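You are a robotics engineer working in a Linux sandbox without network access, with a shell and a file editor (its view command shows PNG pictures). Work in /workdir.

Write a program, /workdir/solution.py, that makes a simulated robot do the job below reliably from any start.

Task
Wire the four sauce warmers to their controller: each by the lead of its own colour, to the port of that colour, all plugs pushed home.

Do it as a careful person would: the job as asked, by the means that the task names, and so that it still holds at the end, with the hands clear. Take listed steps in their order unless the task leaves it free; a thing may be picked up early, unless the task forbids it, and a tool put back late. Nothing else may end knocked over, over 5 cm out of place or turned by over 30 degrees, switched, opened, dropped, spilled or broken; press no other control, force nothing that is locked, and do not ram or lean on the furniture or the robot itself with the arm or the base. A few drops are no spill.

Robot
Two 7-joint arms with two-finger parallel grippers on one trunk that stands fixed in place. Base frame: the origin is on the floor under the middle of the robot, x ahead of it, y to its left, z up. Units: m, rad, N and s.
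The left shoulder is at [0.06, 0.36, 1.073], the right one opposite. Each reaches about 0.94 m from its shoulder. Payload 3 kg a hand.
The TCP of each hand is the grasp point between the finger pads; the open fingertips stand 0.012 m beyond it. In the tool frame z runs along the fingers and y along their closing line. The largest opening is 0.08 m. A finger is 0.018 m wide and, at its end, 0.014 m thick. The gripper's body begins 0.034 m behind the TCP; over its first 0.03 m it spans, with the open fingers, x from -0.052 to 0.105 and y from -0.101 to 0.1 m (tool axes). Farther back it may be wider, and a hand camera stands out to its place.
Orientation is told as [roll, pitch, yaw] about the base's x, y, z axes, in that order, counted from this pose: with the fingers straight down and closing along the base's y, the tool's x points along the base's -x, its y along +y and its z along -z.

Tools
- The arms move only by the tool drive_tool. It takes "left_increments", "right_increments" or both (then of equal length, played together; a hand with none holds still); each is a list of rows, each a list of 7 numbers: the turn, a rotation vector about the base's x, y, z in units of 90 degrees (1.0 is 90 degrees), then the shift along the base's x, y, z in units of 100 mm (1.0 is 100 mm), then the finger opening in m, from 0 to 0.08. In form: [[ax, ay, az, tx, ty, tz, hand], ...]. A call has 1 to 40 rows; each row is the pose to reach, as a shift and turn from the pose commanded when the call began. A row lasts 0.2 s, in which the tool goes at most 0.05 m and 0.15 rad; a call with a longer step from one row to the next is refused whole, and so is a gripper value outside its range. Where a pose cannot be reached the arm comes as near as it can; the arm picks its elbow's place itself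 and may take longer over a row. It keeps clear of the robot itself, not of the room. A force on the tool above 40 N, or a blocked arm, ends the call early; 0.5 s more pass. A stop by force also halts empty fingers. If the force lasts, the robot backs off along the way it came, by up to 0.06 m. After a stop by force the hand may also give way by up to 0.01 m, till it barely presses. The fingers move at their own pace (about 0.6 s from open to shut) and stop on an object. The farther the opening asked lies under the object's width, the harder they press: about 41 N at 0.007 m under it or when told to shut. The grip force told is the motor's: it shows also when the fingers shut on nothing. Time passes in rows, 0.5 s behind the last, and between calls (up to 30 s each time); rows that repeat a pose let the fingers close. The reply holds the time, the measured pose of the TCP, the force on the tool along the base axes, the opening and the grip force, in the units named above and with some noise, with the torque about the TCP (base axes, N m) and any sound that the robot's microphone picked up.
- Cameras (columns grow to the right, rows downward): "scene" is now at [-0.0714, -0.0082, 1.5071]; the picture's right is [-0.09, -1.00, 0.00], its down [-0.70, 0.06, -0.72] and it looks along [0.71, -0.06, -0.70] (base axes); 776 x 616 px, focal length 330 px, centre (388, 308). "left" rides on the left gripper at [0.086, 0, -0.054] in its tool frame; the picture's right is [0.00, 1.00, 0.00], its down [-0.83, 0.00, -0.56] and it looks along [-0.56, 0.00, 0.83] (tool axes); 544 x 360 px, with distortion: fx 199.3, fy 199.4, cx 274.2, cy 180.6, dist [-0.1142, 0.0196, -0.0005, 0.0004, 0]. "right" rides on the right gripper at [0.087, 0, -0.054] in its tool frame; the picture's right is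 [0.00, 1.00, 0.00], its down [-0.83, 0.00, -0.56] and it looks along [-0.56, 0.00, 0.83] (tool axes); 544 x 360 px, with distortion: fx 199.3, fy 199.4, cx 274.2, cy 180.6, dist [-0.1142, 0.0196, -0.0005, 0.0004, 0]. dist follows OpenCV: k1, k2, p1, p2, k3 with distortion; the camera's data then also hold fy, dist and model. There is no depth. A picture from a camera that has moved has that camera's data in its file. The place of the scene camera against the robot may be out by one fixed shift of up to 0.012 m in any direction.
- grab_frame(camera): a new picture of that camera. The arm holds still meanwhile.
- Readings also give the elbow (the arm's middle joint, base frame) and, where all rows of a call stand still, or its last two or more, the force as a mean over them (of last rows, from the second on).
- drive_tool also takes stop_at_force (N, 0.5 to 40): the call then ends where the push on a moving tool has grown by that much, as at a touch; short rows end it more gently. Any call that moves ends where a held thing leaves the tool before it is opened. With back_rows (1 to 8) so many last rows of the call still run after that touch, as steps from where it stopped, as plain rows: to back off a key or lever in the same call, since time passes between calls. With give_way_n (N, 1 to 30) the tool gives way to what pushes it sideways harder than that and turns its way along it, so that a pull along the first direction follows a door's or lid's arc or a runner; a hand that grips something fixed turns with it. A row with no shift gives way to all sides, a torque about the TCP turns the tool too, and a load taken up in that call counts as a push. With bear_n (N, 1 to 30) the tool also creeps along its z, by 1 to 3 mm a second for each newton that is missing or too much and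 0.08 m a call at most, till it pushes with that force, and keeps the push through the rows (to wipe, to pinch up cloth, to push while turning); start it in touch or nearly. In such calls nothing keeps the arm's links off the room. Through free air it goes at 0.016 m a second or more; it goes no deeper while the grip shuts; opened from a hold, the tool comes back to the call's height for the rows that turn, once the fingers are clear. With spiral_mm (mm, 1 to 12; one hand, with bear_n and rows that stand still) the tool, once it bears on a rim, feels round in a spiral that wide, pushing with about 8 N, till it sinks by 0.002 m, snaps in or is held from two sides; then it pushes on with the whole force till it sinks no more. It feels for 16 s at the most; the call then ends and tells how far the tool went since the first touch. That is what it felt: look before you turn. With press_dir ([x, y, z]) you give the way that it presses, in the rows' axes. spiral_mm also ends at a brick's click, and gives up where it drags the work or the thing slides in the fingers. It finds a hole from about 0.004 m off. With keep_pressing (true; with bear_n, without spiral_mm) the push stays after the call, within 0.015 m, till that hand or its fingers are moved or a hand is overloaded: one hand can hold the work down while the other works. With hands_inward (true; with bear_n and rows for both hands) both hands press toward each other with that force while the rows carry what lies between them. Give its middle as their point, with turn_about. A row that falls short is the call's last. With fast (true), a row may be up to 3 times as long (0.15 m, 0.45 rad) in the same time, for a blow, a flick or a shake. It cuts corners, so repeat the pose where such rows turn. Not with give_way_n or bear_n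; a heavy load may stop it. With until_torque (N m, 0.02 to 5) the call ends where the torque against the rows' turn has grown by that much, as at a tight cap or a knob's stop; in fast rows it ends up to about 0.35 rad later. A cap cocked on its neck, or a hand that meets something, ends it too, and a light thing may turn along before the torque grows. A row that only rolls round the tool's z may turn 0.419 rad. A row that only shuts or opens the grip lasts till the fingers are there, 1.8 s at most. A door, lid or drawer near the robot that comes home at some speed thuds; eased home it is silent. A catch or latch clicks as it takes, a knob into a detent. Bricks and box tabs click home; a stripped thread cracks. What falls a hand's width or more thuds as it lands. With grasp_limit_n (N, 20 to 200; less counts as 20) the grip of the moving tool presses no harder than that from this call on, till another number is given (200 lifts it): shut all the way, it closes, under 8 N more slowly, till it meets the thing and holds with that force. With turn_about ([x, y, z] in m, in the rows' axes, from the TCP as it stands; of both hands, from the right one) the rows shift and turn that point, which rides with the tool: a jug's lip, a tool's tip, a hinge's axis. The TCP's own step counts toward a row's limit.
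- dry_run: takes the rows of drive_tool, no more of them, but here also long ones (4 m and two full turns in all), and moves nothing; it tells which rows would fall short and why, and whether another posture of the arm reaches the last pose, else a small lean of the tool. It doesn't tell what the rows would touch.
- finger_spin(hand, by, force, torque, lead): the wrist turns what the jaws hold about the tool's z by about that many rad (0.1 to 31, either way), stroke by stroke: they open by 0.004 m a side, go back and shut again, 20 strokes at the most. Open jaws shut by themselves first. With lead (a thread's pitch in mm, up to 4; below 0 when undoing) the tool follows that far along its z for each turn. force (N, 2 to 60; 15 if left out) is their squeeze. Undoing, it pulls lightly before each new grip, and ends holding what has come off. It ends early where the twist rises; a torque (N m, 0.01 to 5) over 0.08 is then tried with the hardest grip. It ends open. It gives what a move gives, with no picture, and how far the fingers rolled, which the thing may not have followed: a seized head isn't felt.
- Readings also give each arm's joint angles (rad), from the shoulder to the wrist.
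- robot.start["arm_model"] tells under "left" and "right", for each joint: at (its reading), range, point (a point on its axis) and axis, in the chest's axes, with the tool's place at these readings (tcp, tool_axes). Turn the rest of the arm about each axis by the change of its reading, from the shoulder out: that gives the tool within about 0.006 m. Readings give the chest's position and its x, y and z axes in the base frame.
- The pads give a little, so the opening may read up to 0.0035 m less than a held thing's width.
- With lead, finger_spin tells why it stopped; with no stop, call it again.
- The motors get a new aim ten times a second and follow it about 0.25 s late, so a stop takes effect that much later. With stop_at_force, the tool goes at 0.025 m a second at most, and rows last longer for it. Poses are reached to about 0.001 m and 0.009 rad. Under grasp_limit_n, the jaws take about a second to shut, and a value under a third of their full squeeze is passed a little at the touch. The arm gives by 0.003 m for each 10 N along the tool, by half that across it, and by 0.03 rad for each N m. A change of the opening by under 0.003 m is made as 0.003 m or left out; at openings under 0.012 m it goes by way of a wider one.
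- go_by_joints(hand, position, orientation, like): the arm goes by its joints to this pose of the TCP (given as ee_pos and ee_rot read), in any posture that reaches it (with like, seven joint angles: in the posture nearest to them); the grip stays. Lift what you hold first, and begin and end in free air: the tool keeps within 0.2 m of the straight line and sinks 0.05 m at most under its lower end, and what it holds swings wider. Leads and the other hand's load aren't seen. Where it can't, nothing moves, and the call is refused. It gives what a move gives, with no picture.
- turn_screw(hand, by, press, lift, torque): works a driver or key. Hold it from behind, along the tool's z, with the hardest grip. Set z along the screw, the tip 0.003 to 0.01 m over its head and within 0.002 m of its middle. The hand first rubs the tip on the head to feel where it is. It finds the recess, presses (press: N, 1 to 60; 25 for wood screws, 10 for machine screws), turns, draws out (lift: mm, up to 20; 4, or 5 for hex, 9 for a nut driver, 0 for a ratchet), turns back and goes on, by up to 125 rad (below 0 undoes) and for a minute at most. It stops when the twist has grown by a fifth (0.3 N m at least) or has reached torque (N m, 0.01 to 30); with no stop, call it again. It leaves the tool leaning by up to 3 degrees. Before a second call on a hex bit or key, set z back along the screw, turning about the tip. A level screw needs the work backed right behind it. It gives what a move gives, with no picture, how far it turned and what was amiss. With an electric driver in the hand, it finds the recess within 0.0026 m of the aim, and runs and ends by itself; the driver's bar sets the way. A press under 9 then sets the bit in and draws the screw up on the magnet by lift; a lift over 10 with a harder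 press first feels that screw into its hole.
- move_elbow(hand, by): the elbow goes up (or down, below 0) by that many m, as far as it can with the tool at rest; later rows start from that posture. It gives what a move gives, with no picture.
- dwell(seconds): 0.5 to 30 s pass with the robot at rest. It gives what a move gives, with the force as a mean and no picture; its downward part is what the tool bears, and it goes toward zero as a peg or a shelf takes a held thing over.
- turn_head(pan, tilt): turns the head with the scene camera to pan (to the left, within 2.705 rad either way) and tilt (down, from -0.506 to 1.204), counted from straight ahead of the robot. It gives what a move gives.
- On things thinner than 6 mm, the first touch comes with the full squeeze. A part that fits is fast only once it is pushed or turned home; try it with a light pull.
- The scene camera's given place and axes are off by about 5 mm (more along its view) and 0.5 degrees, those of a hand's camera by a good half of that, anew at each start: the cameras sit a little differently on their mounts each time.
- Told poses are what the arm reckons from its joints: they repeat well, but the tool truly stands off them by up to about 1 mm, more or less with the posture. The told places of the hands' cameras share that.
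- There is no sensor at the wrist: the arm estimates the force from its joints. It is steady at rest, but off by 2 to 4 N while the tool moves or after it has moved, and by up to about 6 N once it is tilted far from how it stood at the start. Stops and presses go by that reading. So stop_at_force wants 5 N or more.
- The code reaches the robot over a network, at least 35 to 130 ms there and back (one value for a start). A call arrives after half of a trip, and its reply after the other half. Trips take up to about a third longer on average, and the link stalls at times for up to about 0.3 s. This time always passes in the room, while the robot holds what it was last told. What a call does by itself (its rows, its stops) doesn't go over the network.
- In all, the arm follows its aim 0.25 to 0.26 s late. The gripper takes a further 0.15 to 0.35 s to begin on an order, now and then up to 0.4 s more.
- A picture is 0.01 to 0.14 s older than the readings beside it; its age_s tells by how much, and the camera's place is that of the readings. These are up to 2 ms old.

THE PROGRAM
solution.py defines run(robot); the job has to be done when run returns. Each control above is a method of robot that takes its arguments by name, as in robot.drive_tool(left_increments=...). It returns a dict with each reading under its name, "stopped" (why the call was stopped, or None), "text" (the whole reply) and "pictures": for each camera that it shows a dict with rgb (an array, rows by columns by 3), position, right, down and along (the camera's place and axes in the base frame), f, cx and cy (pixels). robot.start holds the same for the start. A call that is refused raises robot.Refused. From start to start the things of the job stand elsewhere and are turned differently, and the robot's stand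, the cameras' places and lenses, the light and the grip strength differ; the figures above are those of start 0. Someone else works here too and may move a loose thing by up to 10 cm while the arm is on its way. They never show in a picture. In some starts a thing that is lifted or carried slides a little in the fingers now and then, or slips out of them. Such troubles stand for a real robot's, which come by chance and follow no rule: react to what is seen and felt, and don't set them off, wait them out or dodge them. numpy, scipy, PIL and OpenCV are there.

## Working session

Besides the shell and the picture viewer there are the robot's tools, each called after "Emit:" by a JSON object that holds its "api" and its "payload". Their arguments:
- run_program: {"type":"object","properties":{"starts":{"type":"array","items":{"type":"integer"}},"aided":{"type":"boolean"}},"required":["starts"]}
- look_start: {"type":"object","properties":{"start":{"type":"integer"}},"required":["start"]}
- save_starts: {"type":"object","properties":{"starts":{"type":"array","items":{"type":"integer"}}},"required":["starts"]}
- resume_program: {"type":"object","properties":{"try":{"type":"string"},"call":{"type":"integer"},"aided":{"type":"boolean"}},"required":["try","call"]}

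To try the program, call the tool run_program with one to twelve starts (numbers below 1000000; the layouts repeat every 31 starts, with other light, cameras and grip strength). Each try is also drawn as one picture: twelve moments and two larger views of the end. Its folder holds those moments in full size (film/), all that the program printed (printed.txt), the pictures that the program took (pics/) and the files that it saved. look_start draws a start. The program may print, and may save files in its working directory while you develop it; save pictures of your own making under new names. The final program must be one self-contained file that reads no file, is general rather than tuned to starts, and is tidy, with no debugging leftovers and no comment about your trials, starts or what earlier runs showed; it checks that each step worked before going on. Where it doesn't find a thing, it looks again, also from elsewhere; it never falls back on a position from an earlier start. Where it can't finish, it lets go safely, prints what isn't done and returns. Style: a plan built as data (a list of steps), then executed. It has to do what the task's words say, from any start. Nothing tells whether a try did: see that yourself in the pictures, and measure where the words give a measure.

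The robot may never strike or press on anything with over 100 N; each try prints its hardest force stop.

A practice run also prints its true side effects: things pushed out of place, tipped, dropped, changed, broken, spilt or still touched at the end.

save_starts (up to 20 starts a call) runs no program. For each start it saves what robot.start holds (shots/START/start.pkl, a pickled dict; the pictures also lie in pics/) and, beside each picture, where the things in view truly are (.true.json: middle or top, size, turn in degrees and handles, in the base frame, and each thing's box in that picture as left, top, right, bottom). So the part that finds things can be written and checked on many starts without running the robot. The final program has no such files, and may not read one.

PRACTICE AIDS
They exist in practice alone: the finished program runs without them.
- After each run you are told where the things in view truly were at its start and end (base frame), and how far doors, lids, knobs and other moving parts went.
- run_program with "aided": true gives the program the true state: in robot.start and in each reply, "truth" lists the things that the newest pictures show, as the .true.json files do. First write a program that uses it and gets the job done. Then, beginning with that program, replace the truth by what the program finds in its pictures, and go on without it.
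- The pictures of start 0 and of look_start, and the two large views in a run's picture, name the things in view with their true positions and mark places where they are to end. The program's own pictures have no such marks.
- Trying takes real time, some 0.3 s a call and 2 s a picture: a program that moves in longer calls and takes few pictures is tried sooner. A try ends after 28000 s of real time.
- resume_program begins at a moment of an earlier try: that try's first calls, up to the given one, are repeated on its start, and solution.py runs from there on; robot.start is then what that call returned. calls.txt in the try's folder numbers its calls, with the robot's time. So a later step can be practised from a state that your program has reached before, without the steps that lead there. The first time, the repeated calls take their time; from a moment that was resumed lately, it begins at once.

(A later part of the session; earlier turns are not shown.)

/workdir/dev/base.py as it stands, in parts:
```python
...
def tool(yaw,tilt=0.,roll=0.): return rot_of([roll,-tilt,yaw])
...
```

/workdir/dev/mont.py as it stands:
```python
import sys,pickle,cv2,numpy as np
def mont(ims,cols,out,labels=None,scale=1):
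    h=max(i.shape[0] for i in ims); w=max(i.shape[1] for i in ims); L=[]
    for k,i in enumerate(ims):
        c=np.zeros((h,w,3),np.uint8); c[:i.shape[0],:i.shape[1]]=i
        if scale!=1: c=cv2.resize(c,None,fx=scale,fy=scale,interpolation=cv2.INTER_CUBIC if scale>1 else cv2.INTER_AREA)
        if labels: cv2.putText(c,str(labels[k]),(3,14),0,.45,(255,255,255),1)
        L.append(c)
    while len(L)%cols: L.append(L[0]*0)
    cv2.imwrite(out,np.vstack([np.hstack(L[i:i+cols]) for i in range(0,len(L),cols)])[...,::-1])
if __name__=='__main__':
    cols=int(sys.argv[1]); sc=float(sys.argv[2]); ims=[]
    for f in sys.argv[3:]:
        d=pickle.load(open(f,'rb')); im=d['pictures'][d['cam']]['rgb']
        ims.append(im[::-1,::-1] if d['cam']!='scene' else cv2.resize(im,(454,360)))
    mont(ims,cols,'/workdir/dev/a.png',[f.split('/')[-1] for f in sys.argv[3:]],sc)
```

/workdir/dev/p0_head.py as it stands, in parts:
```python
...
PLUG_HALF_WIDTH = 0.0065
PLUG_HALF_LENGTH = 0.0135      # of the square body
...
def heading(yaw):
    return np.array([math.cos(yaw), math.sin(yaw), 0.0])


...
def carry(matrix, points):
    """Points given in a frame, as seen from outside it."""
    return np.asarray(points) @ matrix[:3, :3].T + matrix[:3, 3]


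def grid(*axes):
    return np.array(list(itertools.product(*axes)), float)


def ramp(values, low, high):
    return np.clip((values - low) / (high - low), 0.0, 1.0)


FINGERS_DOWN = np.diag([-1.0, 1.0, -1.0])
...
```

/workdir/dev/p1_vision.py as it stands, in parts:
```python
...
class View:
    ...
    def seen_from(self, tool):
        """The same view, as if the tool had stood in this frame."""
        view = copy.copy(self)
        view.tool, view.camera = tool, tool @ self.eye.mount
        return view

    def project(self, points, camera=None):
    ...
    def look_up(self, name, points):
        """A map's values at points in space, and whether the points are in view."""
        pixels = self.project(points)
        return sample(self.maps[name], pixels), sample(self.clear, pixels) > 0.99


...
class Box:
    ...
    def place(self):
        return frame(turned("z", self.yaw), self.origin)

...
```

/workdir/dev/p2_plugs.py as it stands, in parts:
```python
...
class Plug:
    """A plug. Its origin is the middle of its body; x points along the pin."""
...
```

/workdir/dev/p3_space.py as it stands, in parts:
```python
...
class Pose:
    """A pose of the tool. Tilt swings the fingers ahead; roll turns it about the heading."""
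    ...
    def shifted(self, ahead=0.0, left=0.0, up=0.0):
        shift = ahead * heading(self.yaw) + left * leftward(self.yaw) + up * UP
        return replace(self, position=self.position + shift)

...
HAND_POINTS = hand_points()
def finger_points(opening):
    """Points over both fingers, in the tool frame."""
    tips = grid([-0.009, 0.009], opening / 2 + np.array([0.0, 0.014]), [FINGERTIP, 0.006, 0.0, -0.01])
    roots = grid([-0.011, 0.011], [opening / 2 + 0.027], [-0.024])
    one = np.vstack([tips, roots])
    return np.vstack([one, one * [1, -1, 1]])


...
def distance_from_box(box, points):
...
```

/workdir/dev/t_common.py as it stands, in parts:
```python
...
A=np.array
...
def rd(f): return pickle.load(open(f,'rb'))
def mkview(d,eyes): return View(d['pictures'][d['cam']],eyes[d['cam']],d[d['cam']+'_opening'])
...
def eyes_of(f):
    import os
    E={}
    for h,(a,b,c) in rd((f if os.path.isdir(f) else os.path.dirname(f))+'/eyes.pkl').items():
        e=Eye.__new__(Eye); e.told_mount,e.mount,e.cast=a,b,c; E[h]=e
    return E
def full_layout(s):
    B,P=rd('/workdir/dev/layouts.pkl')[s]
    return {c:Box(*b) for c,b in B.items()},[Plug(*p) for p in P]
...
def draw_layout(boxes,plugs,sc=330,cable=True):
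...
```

```bash
cd /workdir && ls; cat dev/e_push.py; cat dev/t_layouts.py; cat dev/t_held_show.py
```

```text
__pycache__
dev
pics
runs
shots
solution.py
start0

def tr(spy, name):
    return [np.array(t['centre']) for t in spy.truth if t['name'] == name]
WN = {'red':'gravy warmer','yellow':'curry warmer','green':'pesto warmer','blue':'cream warmer','controller':'warmer controller'}
def state(spy, arm, socket, yaw):
    b = tr(spy, WN[socket.box]); P = tr(spy, arm.held.colour + ' plug')
    if not b or not P: return None
    p = min(P, key=lambda p: np.linalg.norm(p - arm.pose.position))
    R = turned('z', -yaw)
    return R @ b[0] * 1000, R @ p * 1000
def _run(spy):
    job = Job(spy); bench = job.bench
    job.calibrate(); job.survey(); bench.table_z = 0.74
    cands = []
    for plug in bench.loose:
        g = bench.grasp_for(plug)
        if g is not None:
            for arm in job.arms:
                if arm.side * plug.origin[1] > 0 and arm.spare_reach(g) > 0.01: cands.append((bench.room([g], FINGER_GAP) + (plug.colour in ('yellow', 'green')) * .1, len(cands), plug, arm))
    _, _, plug, arm = max(cands)
    plug, view = job.look_closely(arm, plug)
    job.pick_up(arm, plug, bench.grasp_for(plug), view)
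    arm.held = replace(arm.held, pitch=0.0)
    c = 'yellow' if arm.side > 0 else 'green'
    for socket in (Socket(CONTROLLER, c), Socket(c, c)):
      for how in ('slow', 'down', 'fast'):
        roll = job.roll_for(socket, arm.held)
        aim = bench.plug_at(socket, 0.035)
        pose = pose_holding(arm.held, aim, roll)
        job.travel(arm, pose.shifted(up=0.045))
        v1 = arm.look()
        ok = bench.update_box(socket.box, [v1], around(aim.origin, 0.1)); b1 = bench.boxes[socket.box]
        aim = bench.plug_at(socket, 0.035); pose = pose_holding(arm.held, aim, roll)
        arm.go(pose, stride=0.012)
        v2 = arm.look()
        job.check_hold(arm, v2); arm.held = replace(arm.held, pitch=0.0)
        box, ag = fit_box([v1, v2.without([plug_corners(aim)])], b1, height_doubt=0.001)
        note('BOX', socket, how, ok, b1, box, ag, 'roll', roll)
        bench.boxes[socket.box] = box
        arm.go(pose_holding(arm.held, bench.plug_at(socket, PIN_LENGTH + 0.003), roll), stride=0.01)
        way = heading(box.yaw); R = turned('z', -box.yaw)
        arm.look(); s0 = state(spy, arm, socket, box.yaw); p0 = arm.pose.position.copy(); f0 = arm.force.copy()
        log('  gap0', np.round(s0[1] - s0[0]))
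        def rec(rep, tag=''):
            s = state(spy, arm, socket, box.yaw)
            log('   ', how, tag, 'hand', np.round(R @ (arm.pose.position - p0) * 1000, 1), 'F', np.round(R @ (arm.force - f0), 1), 'box', np.round(s[0] - s0[0])[:2], 'plug', np.round(s[1] - s0[1]), 'SNAP' if 'snap' in rep['text'] else '', rep['stopped'] or '')
            return 'snap' in rep['text']
        if how == 'fast':
            rep = arm.nudge([way * 0.024] * 2); arm.look(); rec(rep)
        else:
            after = 0
            for k in range(16):
                shift = way * (0.004 if k == 0 else 0.002)
                if how == 'down' and k == 3: shift = shift - UP * 0.002
                rep = arm.nudge([shift, shift])
                if k % 3 == 2 or 'snap' in rep['text']: arm.look()
                if rec(rep, k) or after: after += 1
                if after > (4 if how == 'slow' else 0): break
            arm.look(); rec(rep, 'end')
        rep = arm.nudge([-way * 0.04] * 2); arm.look(); rec(rep, 'out')
from t_common import *
L={}
for s in range(31):
    boxes,plugs=layout(s)
    for run in sorted(glob.glob(f'/workdir/runs/*_start{s}')):
        for f in sorted(glob.glob(run+'/p0*.pkl'))[:16]:
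            for t in rd(f).get('truth') or []:
                for c,n in NAMES.items():
                    if t['name']==n and c not in boxes: boxes[c]=Box((c,) if c!='controller' else ('yellow','red','blue','green'),*truebox(t))
    L[s]=({c:(b.colours,b.origin,b.yaw) for c,b in boxes.items()},[(p.colour,p.origin,p.yaw) for p in plugs])
    print(s,len(plugs),' '.join('%s(%d,%d,%d)'%(c[0],*(boxes[c].origin[:2]*1000),math.degrees(boxes[c].yaw)) if c in boxes else '---'+c for c in ('red','yellow','controller','green','blue')))
pickle.dump(L,open('layouts.pkl','wb'))
from t_common import *
H=rd('/workdir/dev/held.pkl')
want=sys.argv[1:]
ims=[];lab=[]
for f,t in H:
    if not any(w in f for w in want): continue
    d=rd(f); E=eyes_of(f); v=mkview(d,E); h=d['cam']
    yaw=Rotation.from_matrix(v.tool[:3,:3]@FINGERS_DOWN).as_euler('ZXY')[0]
    pl=Plug(t['name'].split()[0],A(t['centre']),yaw,0)
    c=v.project(v.tool[:3,3][None])[0]; x0,y0=int(c[0])-40,int(c[1])-70
    rgb=v.picture['rgb'][y0:y0+90,x0:x0+80]; rgb=(255*(rgb/255.)**.7).astype(np.uint8)
    im=cv2.resize(rgb,None,fx=4,fy=4,interpolation=cv2.INTER_CUBIC)
    for p in v.project(carry(pl.place,plug_outline(v,pl.place,pl.colour).points)): cv2.circle(im,(int((p[0]-x0+.5)*4),int((p[1]-y0+.5)*4)),1,(255,255,255),-1)
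    ims.append(np.ascontiguousarray(im[::-1,::-1])); lab.append(f[14:34]+' %d'%t['tilt'])
mont(ims,6,'a.png',lab)
```

View /workdir/start0/pics/000_scene.png

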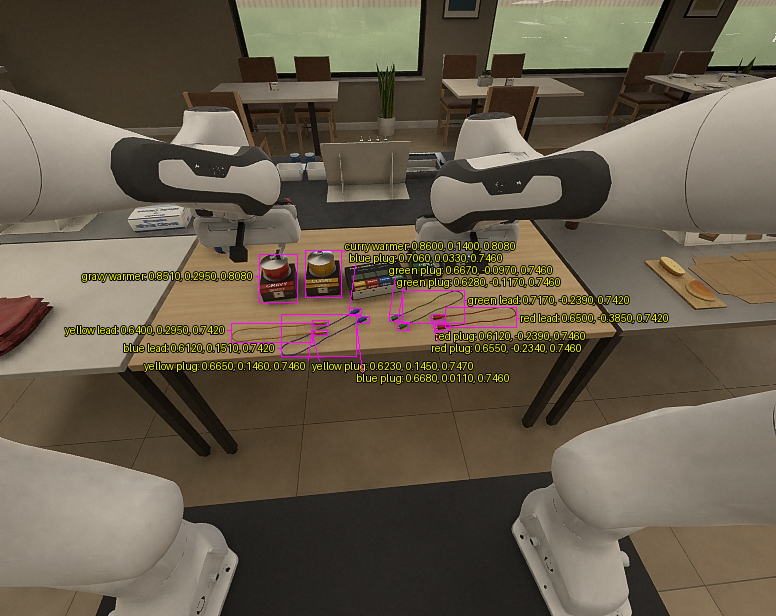

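```bash
cd /workdir/dev && python3 - <<'E'
from t_common import *
ims=[draw_layout(*full_layout(s),sc=300) for s in range(31)]
mont(ims,5,'b.png',None)
for s in range(31):
    B,P=full_layout(s)
    print(s,' '.join('%s(%d,%d,%d)'%(c[0],*(B[c].origin[:2]*1000),math.degrees(B[c].yaw)) if c in B else '---' for c in ('red','yellow','controller','green','blue')))
E
python3 seq.py 012_start0 0 999 12
```

```text
0 r(786,288,6) y(794,140,0) c(778,-54,10) g(854,-237,1) b(898,-368,-21)
1 r(717,323,5) y(745,190,0) c(767,-1,5) g(835,-173,-11) b(842,-335,-28)
2 r(699,326,0) y(752,184,-1) c(770,5,-2) g(766,-195,0) b(799,-333,-9)
3 r(787,285,-1) y(795,137,3) c(778,-49,7) g(782,-241,6) b(792,-383,4)
4 r(789,332,13) y(768,196,2) c(760,1,4) g(778,-186,0) b(832,-330,-13)
5 r(794,435,0) y(772,276,7) c(786,92,5) g(764,-84,2) b(806,-247,-17)
6 r(860,373,5) y(774,243,-4) c(769,45,4) g(769,-153,3) b(822,-292,-3)
7 r(708,384,5) y(762,230,1) c(710,52,-4) g(726,-136,-1) b(751,-268,-6)
8 r(764,232,9) y(750,87,-6) c(742,-108,1) g(703,-299,-2) b(882,-392,4)
9 r(765,381,17) y(774,237,3) c(773,48,-3) g(742,-140,-1) b(809,-293,-13)
10 r(801,241,-3) y(812,82,0) c(771,-100,-1) g(791,-287,5) b(764,-442,-13)
11 r(772,440,11) y(781,277,5) c(801,100,-4) g(794,-90,0) b(787,-220,-4)
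12 r(745,385,0) y(760,239,0) c(744,40,2) g(748,-133,1) b(800,-283,0)
13 r(805,373,22) y(801,222,11) c(731,45,-5) g(727,-150,4) b(759,-278,-31)
14 r(733,288,14) y(734,141,6) c(785,-50,3) g(748,-235,1) b(850,-383,-10)
15 r(767,331,-1) y(781,188,3) c(751,-4,3) g(740,-193,-5) b(833,-335,-8)
16 r(807,370,29) y(776,219,6) c(721,46,-2) g(735,-132,-6) b(745,-276,-12)
17 r(747,272,10) y(727,126,6) c(767,-49,-7) g(757,-239,-4) b(790,-385,-21)
18 r(822,329,-2) y(797,181,-1) c(745,-5,4) g(748,-182,-1) b(753,-325,-13)
19 r(767,274,6) y(774,143,-5) c(780,-47,-2) g(801,-243,-3) b(788,-390,4)
20 r(773,376,23) y(802,223,5) c(763,48,-1) g(799,-129,-8) b(743,-284,-8)
21 r(760,338,-2) y(770,181,2) c(779,3,-5) g(740,-186,3) b(773,-325,-1)
22 r(718,322,5) y(747,167,7) c(739,-4,-2) g(741,-187,-5) b(820,-332,-1)
23 r(730,320,22) y(705,180,4) c(719,3,0) g(747,-184,6) b(735,-334,7)
24 r(775,376,5) y(794,240,0) c(772,53,6) g(785,-133,7) b(875,-265,-6)
25 --- y(764,234,-2) c(748,50,-5) g(742,-133,-4) b(750,-279,-13)
26 r(821,327,17) y(724,197,-7) c(713,3,3) g(697,-185,-4) b(855,-309,-5)
27 --- y(705,194,-4) c(715,-5,4) g(721,-180,1) b(764,-321,3)
28 r(780,288,13) y(835,131,11) c(778,-50,5) g(760,-233,-7) b(805,-388,-17)
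29 r(774,280,11) y(727,132,0) c(744,-45,0) g(749,-231,1) b(755,-362,-26)
30 --- y(792,238,-3) c(772,55,-4) g(744,-130,-1) b(792,-279,-6)
12 ['p006 t=13', 'p018 t=80', 'p021 t=100', 'p026 t=129', 'p033 t=165', 'p047 t=228', 'p074 t=372', 'p080 t=406', 'p087 t=443', 'p094 t=477', 'p102 t=515', 'p151 t=752']
```

View /workdir/dev/b.png

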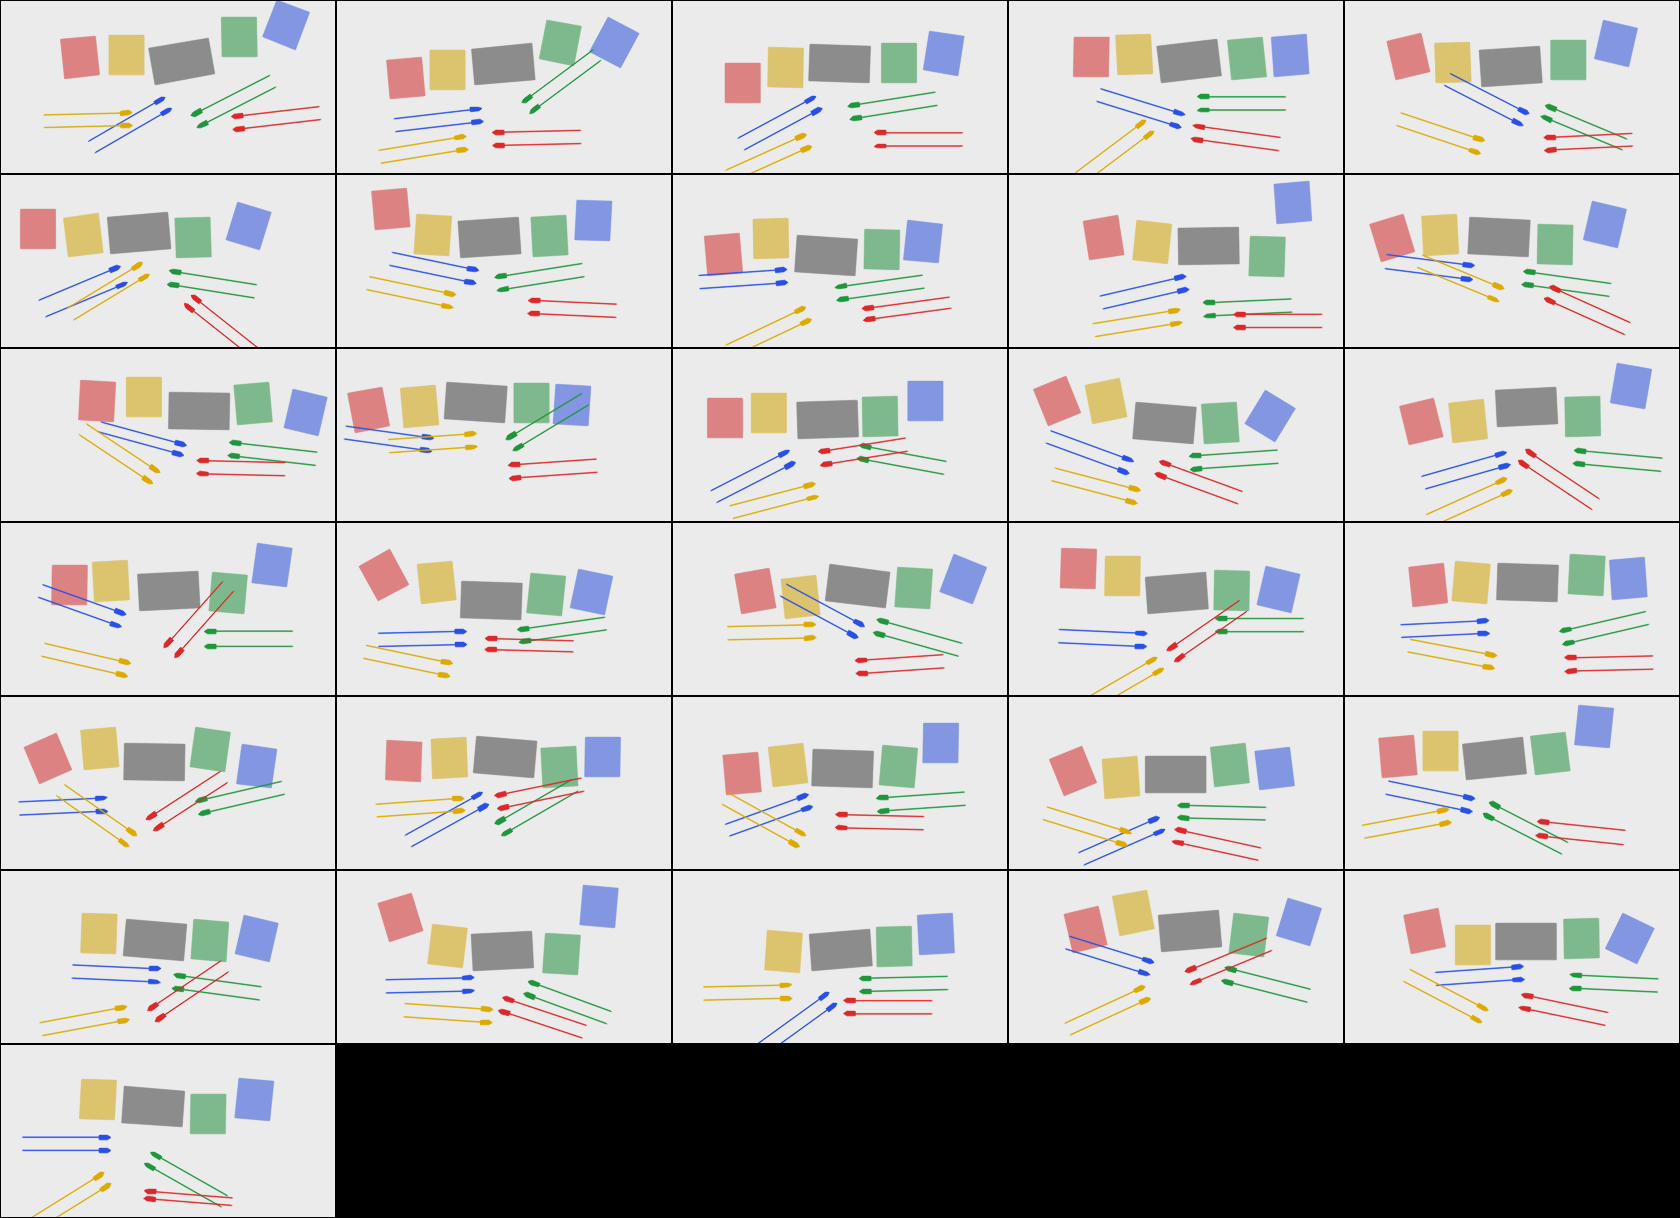

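View /workdir/dev/a.png

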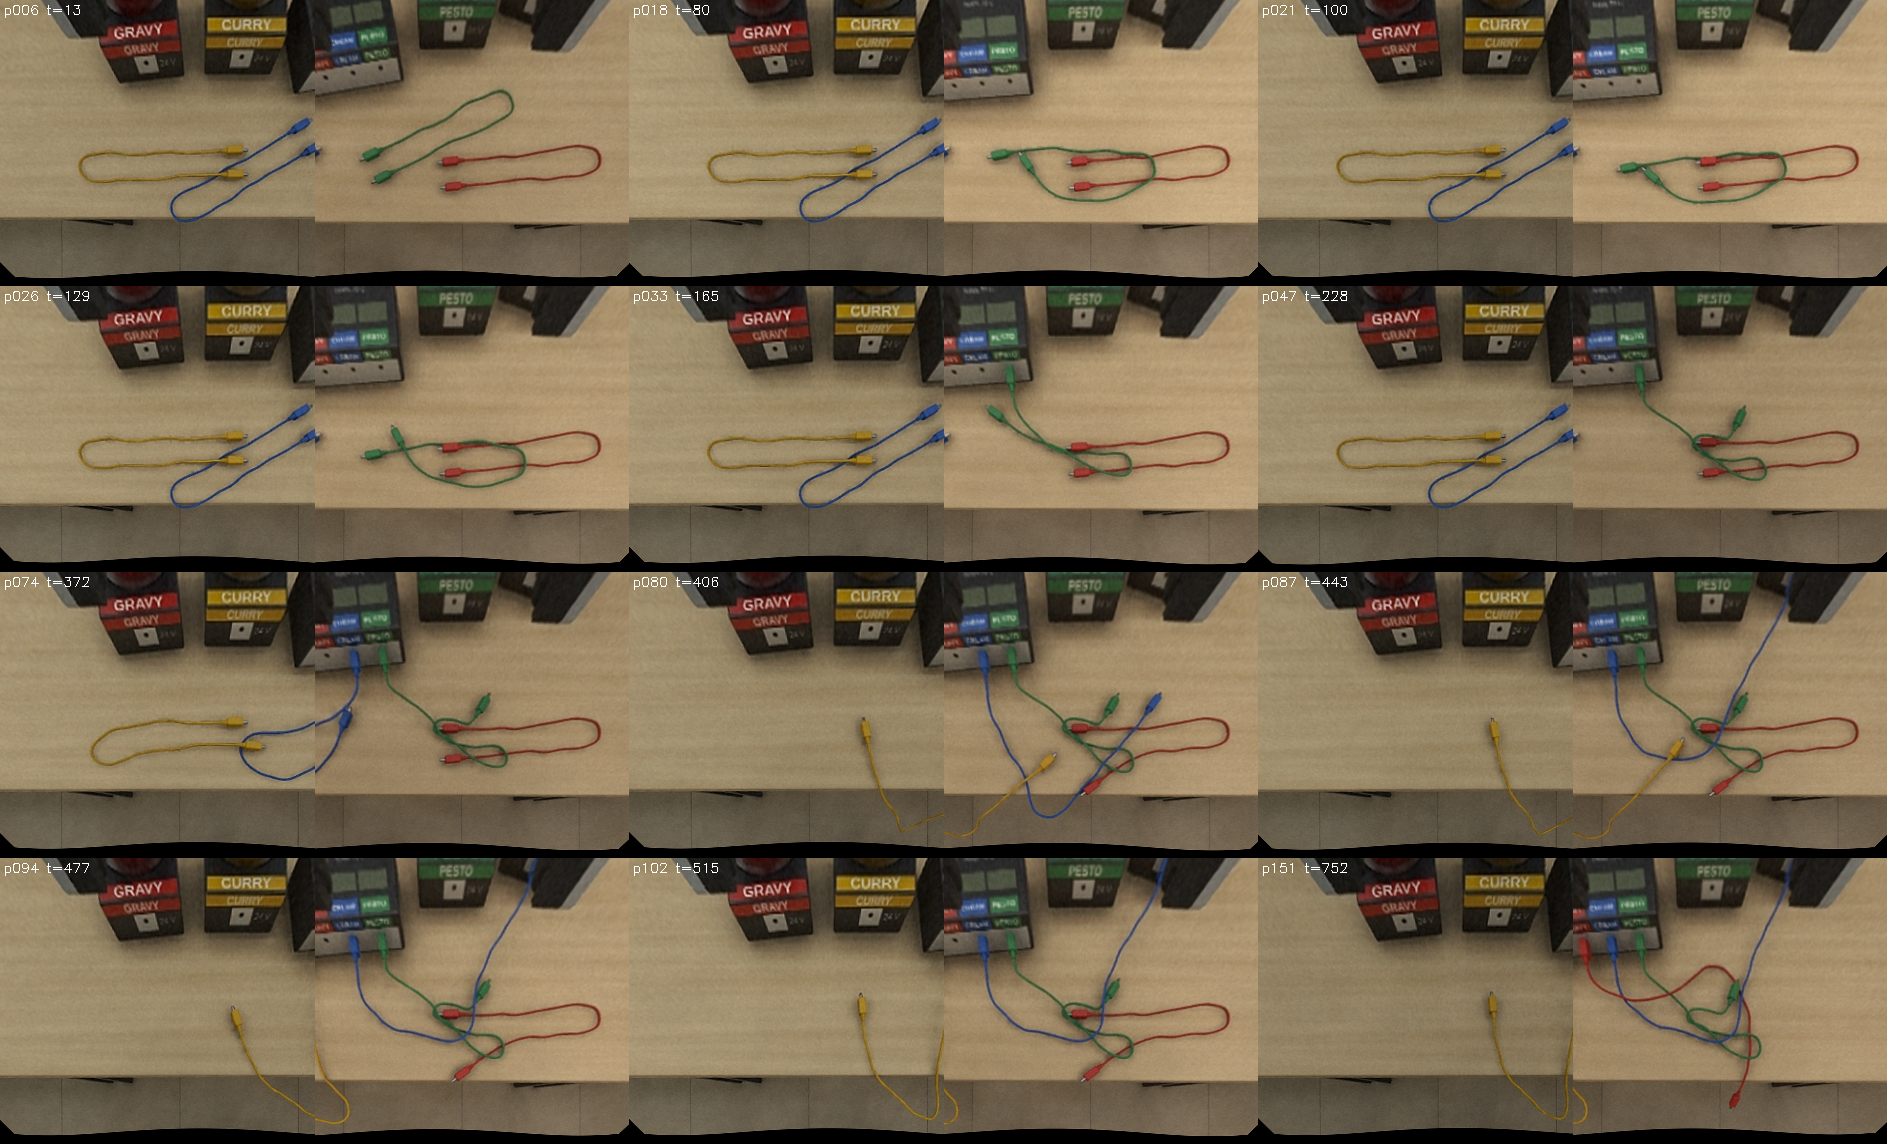

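```bash
cd /workdir/runs && for s in 013_start1 013_start7; do echo == $s; grep -v "^  #" $s/log.txt | grep -E "^ +(slow|down)|BOX" | cut -c1-130 | head -42; done
```

```text
== 013_start1
BOX the yellow port slow True [768.4  -2.2 773.4] y5.5 [768.   -2.2 773.7] y5.5 0.9004 roll 0.0000
    slow 0 hand [ 3.5 -0.3  0.5] F [-0.6 -0.7  0. ] box [0. 0.] plug [3. 1. 0.]  
    slow 1 hand [ 3.5 -0.4  0.4] F [-5.6  0.5  1. ] box [0. 0.] plug [ 3. -0.  0.]  
    slow 2 hand [ 6.8  0.5 -2.8] F [-1.6  0.6 -3.5] box [ 1. -0.] plug [ 6.  1. -3.]  
    slow 3 hand [ 7.6  0.5 -2.6] F [-3.1  1.2 -2.9] box [ 1. -0.] plug [ 7.  1. -3.]  
    slow 4 hand [ 8.8  0.7 -2.6] F [-5.6  2.4 -2.1] box [ 1. -0.] plug [ 8.  1. -3.]  
    slow 5 hand [10.9  0.5 -2.6] F [-6.4  1.5 -2.2] box [ 1. -0.] plug [10.  1. -3.]  
    slow 6 hand [13.1  0.6 -2.7] F [-5.8  2.  -1.4] box [ 1. -0.] plug [13.  1. -3.] SNAP 
    slow 7 hand [13.3  0.7 -2.7] F [-12.1   4.   -0.1] box [ 1. -0.] plug [13.  1. -3.]  
    slow 8 hand [16.1  1.8 -2.6] F [-11.3   5.6  -1.2] box [2. 1.] plug [15.  3. -3.]  
    slow 9 hand [17.9  2.1 -2.8] F [-12.1   4.7  -0.6] box [3. 1.] plug [17.  2. -3.]  
    slow 10 hand [19.9  2.9 -2.7] F [-13.7   6.7  -0.1] box [5. 1.] plug [19.  3. -3.]  
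    slow end hand [19.9  2.9 -2.7] F [-13.7   6.7  -0.1] box [5. 1.] plug [19.  3. -3.]  
    slow out hand [-15.9  -0.3   0.2] F [ 2.3  0.8 -0.2] box [5. 1.] plug [-16.   1.   0.]  
BOX the yellow port down True [772.4   0.8 773.3] y3.4 [771.8   1.1 773.8] y3.6 0.8853 roll 0.0000
    down 0 hand [4.1 0.1 0.1] F [-0.9  0.3  0.5] box [0. 0.] plug [ 4. -0.  0.]  
    down 1 hand [4.1 0.  0.1] F [-6.3  1.   1.6] box [0. 0.] plug [ 4. -0.  0.]  
    down 2 hand [4.1 0.  0.1] F [-12.6   2.6   3.1] box [0. 0.] plug [ 4. -0.  1.]  
    down 3 hand [ 4.9 -1.  -0.6] F [-17.6   1.9   6.7] box [0. 0.] plug [ 5. -1. -1.]  
    down 4 hand [ 8.6 -1.  -1.6] F [-11.6  -0.9   5.3] box [ 2. -0.] plug [ 9. -2. -1.]  
    down 5 hand [10.1 -0.8 -1.9] F [-12.   -0.8   4.9] box [ 3. -0.] plug [10. -1. -2.]  
    down 6 hand [12.8 -0.5 -1.9] F [-10.7  -0.7   3.2] box [ 5. -0.] plug [13. -1. -2.]  
    down 7 hand [14.8 -0.8 -2. ] F [-10.7  -0.6   3. ] box [ 6. -0.] plug [15. -1. -2.]  
    down 8 hand [16.4 -0.4 -1.9] F [-12.2   1.1   3.8] box [ 7. -0.] plug [16. -1. -2.]  
    down 9 hand [19.  -0.5 -2.1] F [-11.8   1.1   2.9] box [ 9. -1.] plug [19. -1. -2.]  
    down 10 hand [20.2 -0.6 -1.8] F [-12.3   2.    3.7] box [10. -1.] plug [20. -1. -2.]  
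    down 11 hand [21.4 -0.9 -2.1] F [-13.4   1.7   4.7] box [10. -1.] plug [21. -1. -2.]  
    down 12 hand [24.  -0.8 -2.7] F [-11.5   2.    5. ] box [12. -1.] plug [24. -0. -2.]  
    down 13 hand [26.1 -0.7 -2. ] F [-11.8   2.5   3.5] box [13. -1.] plug [26. -1. -2.]  
    down 14 hand [28.  -0.9 -2.5] F [-10.9   2.6   3.6] box [15. -1.] plug [28. -1. -2.]  
    down 15 hand [30.4 -0.8 -2.2] F [-12.2   2.5   3.6] box [16. -1.] plug [30. -1. -2.]  
    down end hand [30.4 -0.8 -2.2] F [-12.2   2.5   3.6] box [16. -1.] plug [30. -1. -2.]  
    down out hand [-5.4 -0.3 -2.2] F [ 1.  -1.   1.1] box [16. -1.] plug [-6. -1. -2.]  
BOX the yellow port fast False [771.8   1.1 773.8] y3.6 [777.1   2.8 775. ] y2.2 0.1873 roll 0.0000
BOX the yellow warmer slow True [745.4 190.4 772.9] y1.1 [744.9 190.4 773.3] y0.9 0.6837 roll 0.0000
    slow 0 hand [ 4.5 -0.4  0.9] F [-0.7 -1.1  1. ] box [0. 0.] plug [ 4. -1.  1.]  
    slow 1 hand [ 6.1 -0.6  1.1] F [-1.1 -1.   1.4] box [0. 0.] plug [ 6. -1.  1.]  
    slow 2 hand [ 7.1 -0.8  1.2] F [-3.  -0.8  1.6] box [0. 0.] plug [ 7. -1.  1.]  
    slow 3 hand [ 8.5 -0.7  1.2] F [-5.5 -0.9  2.7] box [0. 0.] plug [ 8. -1.  1.]  
    slow 4 hand [ 9.9 -1.   1.2] F [-8.3  0.   3.4] box [0. 0.] plug [10. -1.  1.]  
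    slow 5 hand [12.2 -0.8  1.1] F [-7.2  0.2  4.1] box [0. 0.] plug [12. -1.  1.]  
    slow 6 hand [13.5 -0.9  1.2] F [-8.  -0.1  4.1] box [0. 0.] plug [14. -1.  1.] SNAP 
== 013_start7
BOX the yellow port slow True [710.6  51.9 772.5] y-3.4 [710.6  51.9 772.5] y-3.4 0.9197 roll 0.0000
    slow 0 hand [3.5 0.8 0.5] F [-3.3  1.1  3.4] box [0. 0.] plug [4. 0. 1.]  
    slow 1 hand [4.3 0.5 0.2] F [-6.   1.2  3.8] box [0. 0.] plug [4. 0. 1.]  
    slow 2 hand [5.5 0.7 0.6] F [-9.3  2.8  4.6] box [0. 0.] plug [6. 0. 1.]  
    slow 3 hand [6.3 0.5 0.2] F [-12.3   2.4   4.8] box [0. 0.] plug [6. 0. 1.]  
    slow 4 hand [6.9 0.6 0.4] F [-18.    2.1   5.7] box [0. 0.] plug [7. 0. 1.]  
    slow 5 hand [7.7 0.6 0.5] F [-20.7   3.    6.3] box [0. 0.] plug [8. 0. 1.]  
    slow 6 hand [11.5  0.6  0.6] F [-14.9   2.2   7.9] box [0. 0.] plug [12.  1.  1.] SNAP 
    slow 7 hand [11.5  0.6  0.7] F [-19.4   2.9   9.4] box [0. 0.] plug [12.  1.  1.]  
    slow 8 hand [12.3  0.6  0.8] F [-24.7   3.4  10.4] box [0. 0.] plug [12.  1.  1.]  
    slow 9 hand [15.   1.   0.3] F [-22.    2.8   8. ] box [1. 0.] plug [14.  1.  1.]  
    slow 10 hand [16.5  1.4  0.2] F [-23.1   5.3   7.5] box [2. 0.] plug [15.  1.  1.]  
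    slow end hand [16.5  1.4  0.2] F [-23.1   5.3   7.5] box [2. 0.] plug [15.  1.  1.]  
    slow out hand [-14.2  -1.2   0.2] F [ 9.5 -4.6 -3. ] box [-17.   6.] plug [-15.  -1.   1.]  
```

```bash
cd /workdir/dev && python3 - <<'E'
from t_common import *
import random
H=rd('held.pkl'); random.seed(3); random.shuffle(H)
ims=[];lab=[]
for f,t in H:
    d=rd(f); h=d['cam']
    if d[h+'_ee_pos'][2]>.79: continue
    E=eyes_of(f); v=mkview(d,E)
    yaw=Rotation.from_matrix(v.tool[:3,:3]@FINGERS_DOWN).as_euler('ZXY')[0]
    pl=Plug(t['name'].split()[0],A(t['centre']),yaw,0)
    c=v.project(v.tool[:3,3][None])[0]; x0,y0=int(c[0])-32,int(c[1])-62
    rgb=v.picture['rgb'][y0:y0+76,x0:x0+64]; rgb=(255*(rgb/255.)**.7).astype(np.uint8)
    m=np.repeat((v.maps[pl.colour][y0:y0+76,x0:x0+64]*255).astype(np.uint8)[...,None],3,2)
    two=[]
    for q in (rgb,m):
        im=cv2.resize(q,None,fx=2.5,fy=2.5,interpolation=cv2.INTER_CUBIC)
        for p in v.project(carry(pl.place,grid([-.0135],[-.0065,.0065],[-.0065,.0065]))): cv2.circle(im,(int((p[0]-x0+.5)*2.5),int((p[1]-y0+.5)*2.5)),1,(255,0,255),-1)
        two.append(im[::-1,::-1])
    ims.append(np.ascontiguousarray(np.hstack(two))); lab.append(f[14:30]+' %d'%t['tilt'])
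    if len(ims)==25: break
mont(ims,5,'a.png',lab)
E
```

```text
(no output)
```

View /workdir/dev/a.png

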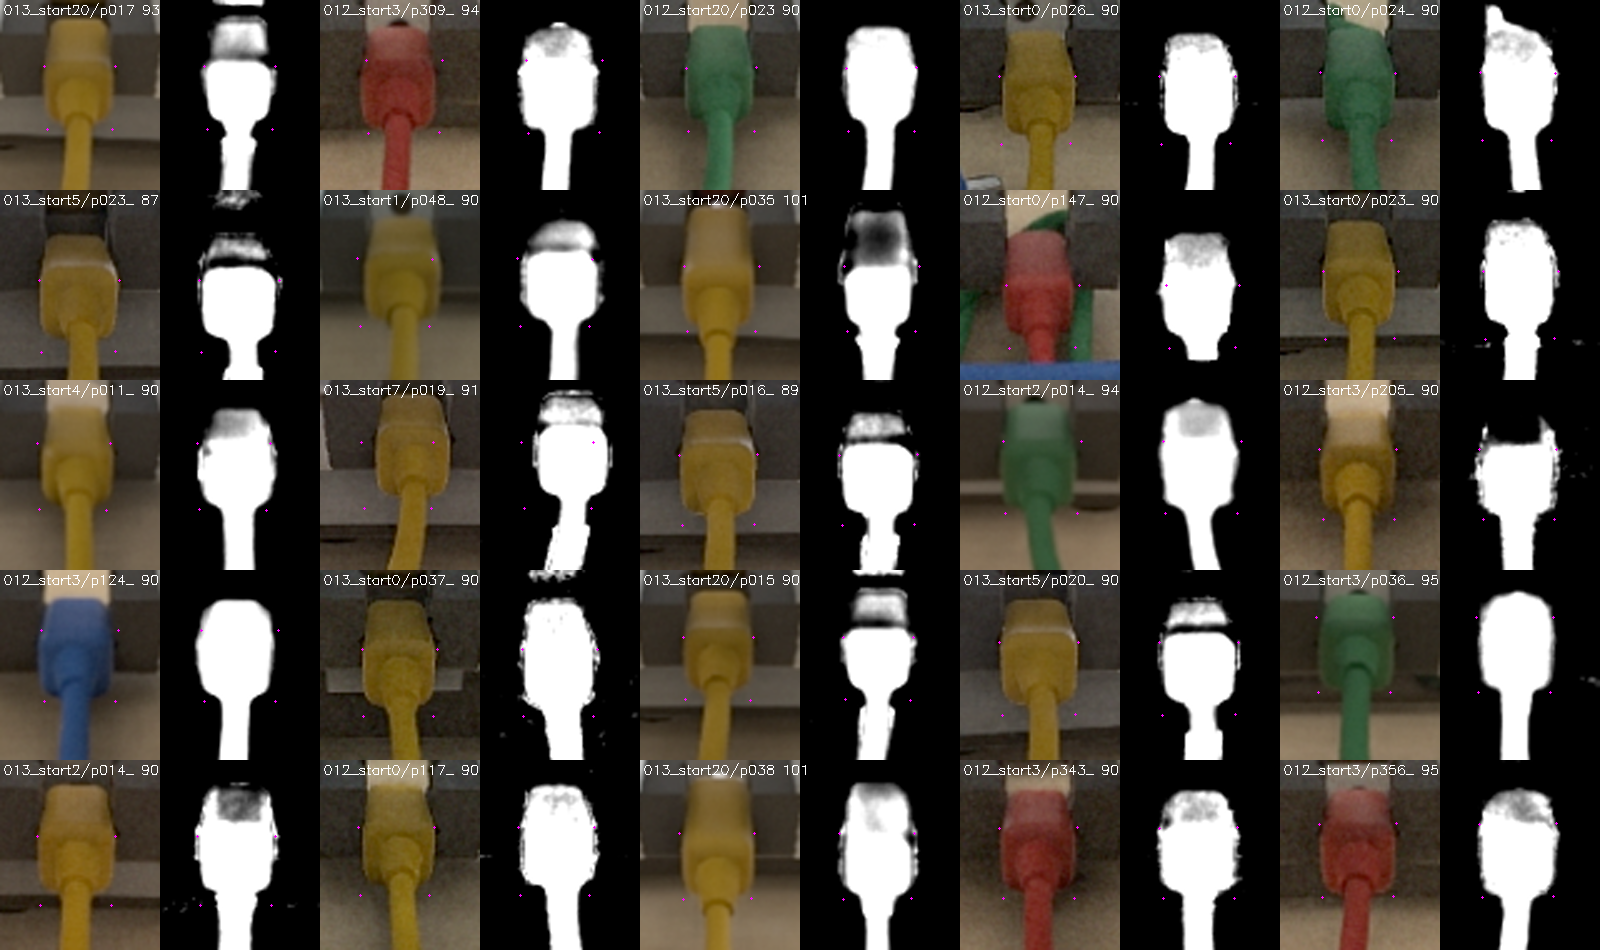

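```bash
cd /workdir/dev && cat > t_hold.py <<'E'
from t_common import *
def measure_hold(view, held):
    view = view.seen_from(Pose(np.zeros(3), 0.0).place)
    step = 0.00025
    heights = np.arange(0.016, -0.02, -step)
    rear = grid([-PLUG_HALF_LENGTH], np.arange(-0.009, 0.0091, 0.0005), heights)
    width = 0.0005 * view.look_up(held.colour, held.origin + rear)[0].reshape(-1, len(heights)).sum(0)
    body = ramp(width, 0.0075, 0.0115)
    rows = np.arange(24, len(heights) - 12)
    scores = [body[row - 24:row].mean() - 0.5 * body[row:row + 12].mean() for row in rows]
    row = rows[np.argmax(scores)]
    if max(scores) < 0.7: return None
    return heights[row - 8] - step * body[row - 8:row + 8].sum() + PLUG_HALF_WIDTH
H=rd('held.pkl'); R=[]
for f,t in H:
    d=rd(f); h=d['cam']
    E=eyes_of(f); v=mkview(d,E)
    yaw,roll,pit=Rotation.from_matrix(v.tool[:3,:3]@FINGERS_DOWN).as_euler('ZXY')
    if abs(-pit-.3)>.03 or abs(t['tilt']-90)>1.5: continue
    lv=Pose(np.zeros(3),0.).place@np.linalg.inv(v.tool)
    o=carry(lv,A(t['centre'])); pl=Plug(t['name'].split()[0],o*[1,0,1],0,0)
    m=measure_hold(v,pl)
    R.append((f[14:26].split('/')[0]+h[0]+pl.colour[0],d[h+'_ee_pos'][2],np.nan if m is None else m*1000,o*1000))
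from collections import defaultdict
G=defaultdict(list)
for k,z,m,o in R: G[k,'tab' if z<.77 else 'stg' if z<.79 else 'hi'].append([m,*o])
for k in sorted(G):
    a=A(G[k]); print(k,len(a),'none',np.isnan(a[:,0]).sum(),'m %.1f sd %.1f'%(np.nanmean(a[:,0]),np.nanstd(a[:,0])),'true',np.mean(a[:,1:],0)) if k[1]!='hi' else 0
a=A([m for k,z,m,o in R if z>.79]); print('high',len(a),np.isnan(a).sum(),np.nanpercentile(a,[2,10,50,90,98]))
a=A([m for k,z,m,o in R if z<.79]); print('low',len(a),np.isnan(a).sum(),np.nanpercentile(a,[2,10,50,90,98]))
E
python3 t_hold.py 2>&1 | grep -v Warn | tail -50
```

```text
('012_start0lb', 'tab') 1 none 0 m 2.6 sd 0.0 true [  5.3  -0.5 -10.6]
('012_start0lg', 'tab') 1 none 0 m 2.7 sd 0.0 true [  2.4   0.3 -10.6]
('012_start0ly', 'stg') 4 none 0 m 2.9 sd 0.3 true [  2.3   0.1 -10.6]
('012_start0ly', 'tab') 8 none 0 m 2.2 sd 0.2 true [  2.2   0.1 -10. ]
('012_start0rb', 'tab') 1 none 0 m 2.4 sd 0.0 true [  3.    0.5 -12. ]
('012_start0rg', 'tab') 3 none 0 m 3.0 sd 0.2 true [  4.3  -0.3 -10.7]
('012_start0rr', 'tab') 1 none 0 m 3.1 sd 0.0 true [  3.5  -0.9 -14.9]
('012_start0ry', 'tab') 1 none 0 m 4.1 sd 0.0 true [  2.9   1.1 -12. ]
('012_start20lb', 'tab') 1 none 0 m 2.3 sd 0.0 true [  2.    0.6 -10.7]
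('012_start20rg', 'tab') 2 none 0 m 2.7 sd 0.0 true [  3.3  -0.6 -10.5]
('012_start20rr', 'tab') 2 none 1 m 2.7 sd 0.0 true [  3.8  -0.9 -10.9]
('012_start2lb', 'tab') 1 none 0 m 3.3 sd 0.0 true [  4.6   0.2 -10.9]
('012_start2rb', 'stg') 2 none 0 m 3.1 sd 0.4 true [  4.3  -1.  -10.9]
('012_start2rb', 'tab') 8 none 0 m 3.3 sd 0.5 true [  3.2   0.2 -10.6]
('012_start2rg', 'tab') 1 none 0 m 2.3 sd 0.0 true [ 3.2 -1.7 -9.5]
('012_start2rr', 'tab') 1 none 0 m 2.0 sd 0.0 true [  5.1  -1.2 -11.5]
('012_start3lb', 'tab') 1 none 0 m 1.8 sd 0.0 true [ 3.4 -0.7 -9.3]
('012_start3lr', 'tab') 13 none 0 m 1.4 sd 0.2 true [  3.3  -0.5 -10.2]
('012_start3ly', 'stg') 1 none 0 m 2.6 sd 0.0 true [  1.7  -1.  -10.2]
('012_start3ly', 'tab') 15 none 0 m 1.4 sd 0.2 true [ 2.5 -0.4 -9.5]
('012_start3rb', 'tab') 8 none 0 m 1.5 sd 0.2 true [ 3.2 -0.5 -8.8]
('012_start3rg', 'stg') 3 none 0 m 2.5 sd 0.5 true [ 2.6  0.2 -9. ]
('012_start3rg', 'tab') 3 none 0 m 1.8 sd 0.6 true [ 3.1  1.2 -9.1]
('012_start3rr', 'tab') 2 none 0 m 1.3 sd 0.2 true [ 2.4  0.6 -9.1]
('013_start0ly', 'stg') 35 none 0 m 2.9 sd 0.7 true [  1.1   0.2 -11.5]
('013_start0ly', 'tab') 1 none 0 m 2.3 sd 0.0 true [  2.6   0.  -11.1]
('013_start10ly', 'stg') 6 none 0 m 2.5 sd 0.2 true [  4.    0.2 -11.1]
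('013_start10ly', 'tab') 1 none 0 m 1.8 sd 0.0 true [  3.5  -0.7 -10.1]
('013_start1ly', 'stg') 39 none 0 m 1.5 sd 1.0 true [ 1.5 -0.1 -9.7]
('013_start1ly', 'tab') 1 none 0 m 0.8 sd 0.0 true [ 2.4 -1.2 -9.3]
('013_start20ly', 'stg') 3 none 0 m 2.7 sd 0.3 true [ 3.2  0.2 -9.3]
('013_start20ly', 'tab') 1 none 0 m 1.8 sd 0.0 true [ 2.8  0.8 -9. ]
('013_start2ly', 'stg') 8 none 0 m 3.0 sd 0.3 true [  4.    0.1 -10.7]
('013_start2ly', 'tab') 1 none 0 m 2.1 sd 0.0 true [  4.2   0.4 -10.4]
('013_start3ly', 'stg') 9 none 0 m 1.6 sd 0.3 true [ 2.2 -0.5 -8.8]
('013_start3ly', 'tab') 1 none 0 m 0.3 sd 0.0 true [ 2.5 -0.7 -8.1]
('013_start4ly', 'stg') 27 none 0 m 2.5 sd 0.5 true [ 3.4 -0.4 -9.8]
('013_start4ly', 'tab') 1 none 0 m 1.0 sd 0.0 true [ 3.9  0.9 -9. ]
('013_start5ly', 'stg') 12 none 0 m 3.0 sd 0.5 true [  0.2  -0.1 -10.9]
('013_start5ly', 'tab') 1 none 0 m 1.3 sd 0.0 true [ 2.3  1.1 -9.7]
('013_start7ly', 'stg') 8 none 0 m 3.4 sd 0.1 true [ 3.9 -0.2 -9.1]
('013_start7ly', 'tab') 1 none 0 m 3.7 sd 0.0 true [ 3.   0.4 -9.3]
high 23 0 [0.4 0.6 2.1 3.4 4.1]
low 240 1 [0.2 1.2 2.3 3.4 3.7]
```

```bash
cd /workdir/dev && cat > t_stat.py <<'E'
from t_common import *
def room(B,pose,op):
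    pts=carry(pose.place,np.vstack([HAND_POINTS,finger_points(op)]))
    return min(distance_from_box(b,pts).min() for b in B.values())
from collections import Counter
C=Counter()
for s in range(31):
    B,P=full_layout(s); out=[]
    for p in P:
        d=min(distance_from_box(b,p.origin) for b in B.values())
        kind='X'
        for name,opts in (('.',grid([0,.25,-.25,.5,-.5],[.3],[0])),('r',grid([0,.25,-.25,.5,-.5],[.3,.15,0],[0,.15,-.15])),('R',grid([0,.25,-.25,.5,-.5],[.3,.15,0],[.25,-.25]))):
            for turn,tilt,roll in opts:
                pose=Pose(p.origin-.003*heading(p.yaw),p.yaw+turn,tilt,roll)
                pose=pose.shifted(up=.7408-carry(pose.place,finger_points(.022))[:,2].min())
                if room(B,pose,.022)>.003: kind=name; break
            if kind!='X': break
        C[p.colour,kind]+=1
        if kind!='.': out.append('%s%s%d'%(p.colour[0],kind,d*1000))
    print(s,' '.join(out),end=' | ')
print(); print(sorted(C.items()))
E
python3 t_stat.py
```

```text
0  | 1 gR59 br75 | 2 gR76 br47 | 3 gR64 | 4 br89 | 5 gR47 br53 yr51 | 6 gR70 br81 bX39 | 7 gr81 gR38 br61 bX40 | 8 bR44 | 9 gr77 gX36 br86 bX39 yr105 | 10 gR51 br81 bR48 | 11 gr82 gX45 bR80 bX38 yR47 | 12 gr77 gX34 rr88 rR44 | 13 gr84 gR41 rr73 | 14 gR48 br66 | 15 gR66 bR81 bX40 rr109 | 16 gr76 gR34 br47 rR67 | 17 gR45 br101 bR59 yR74 yX30 | 18 gR72 gX28 | 19 bR58 | 20 gr90 | 21 br70 yR70 rR65 | 22 gr85 gX41 bR46 rr92 | 23 gr84 gR42 | 24 br58 | 25 gR50 br79 bR35 | 26 gR46 br73 bX34 | 27 gr83 gR39 yr90 yR46 | 28 gR54 br57 rR67 | 29 gR57 bR67 bX25 | 30 bR59 | 
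[(('blue', '.'), 29), (('blue', 'R'), 10), (('blue', 'X'), 7), (('blue', 'r'), 16), (('green', '.'), 28), (('green', 'R'), 19), (('green', 'X'), 5), (('green', 'r'), 10), (('red', '.'), 54), (('red', 'R'), 4), (('red', 'r'), 4), (('yellow', '.'), 54), (('yellow', 'R'), 4), (('yellow', 'X'), 1), (('yellow', 'r'), 3)]
```

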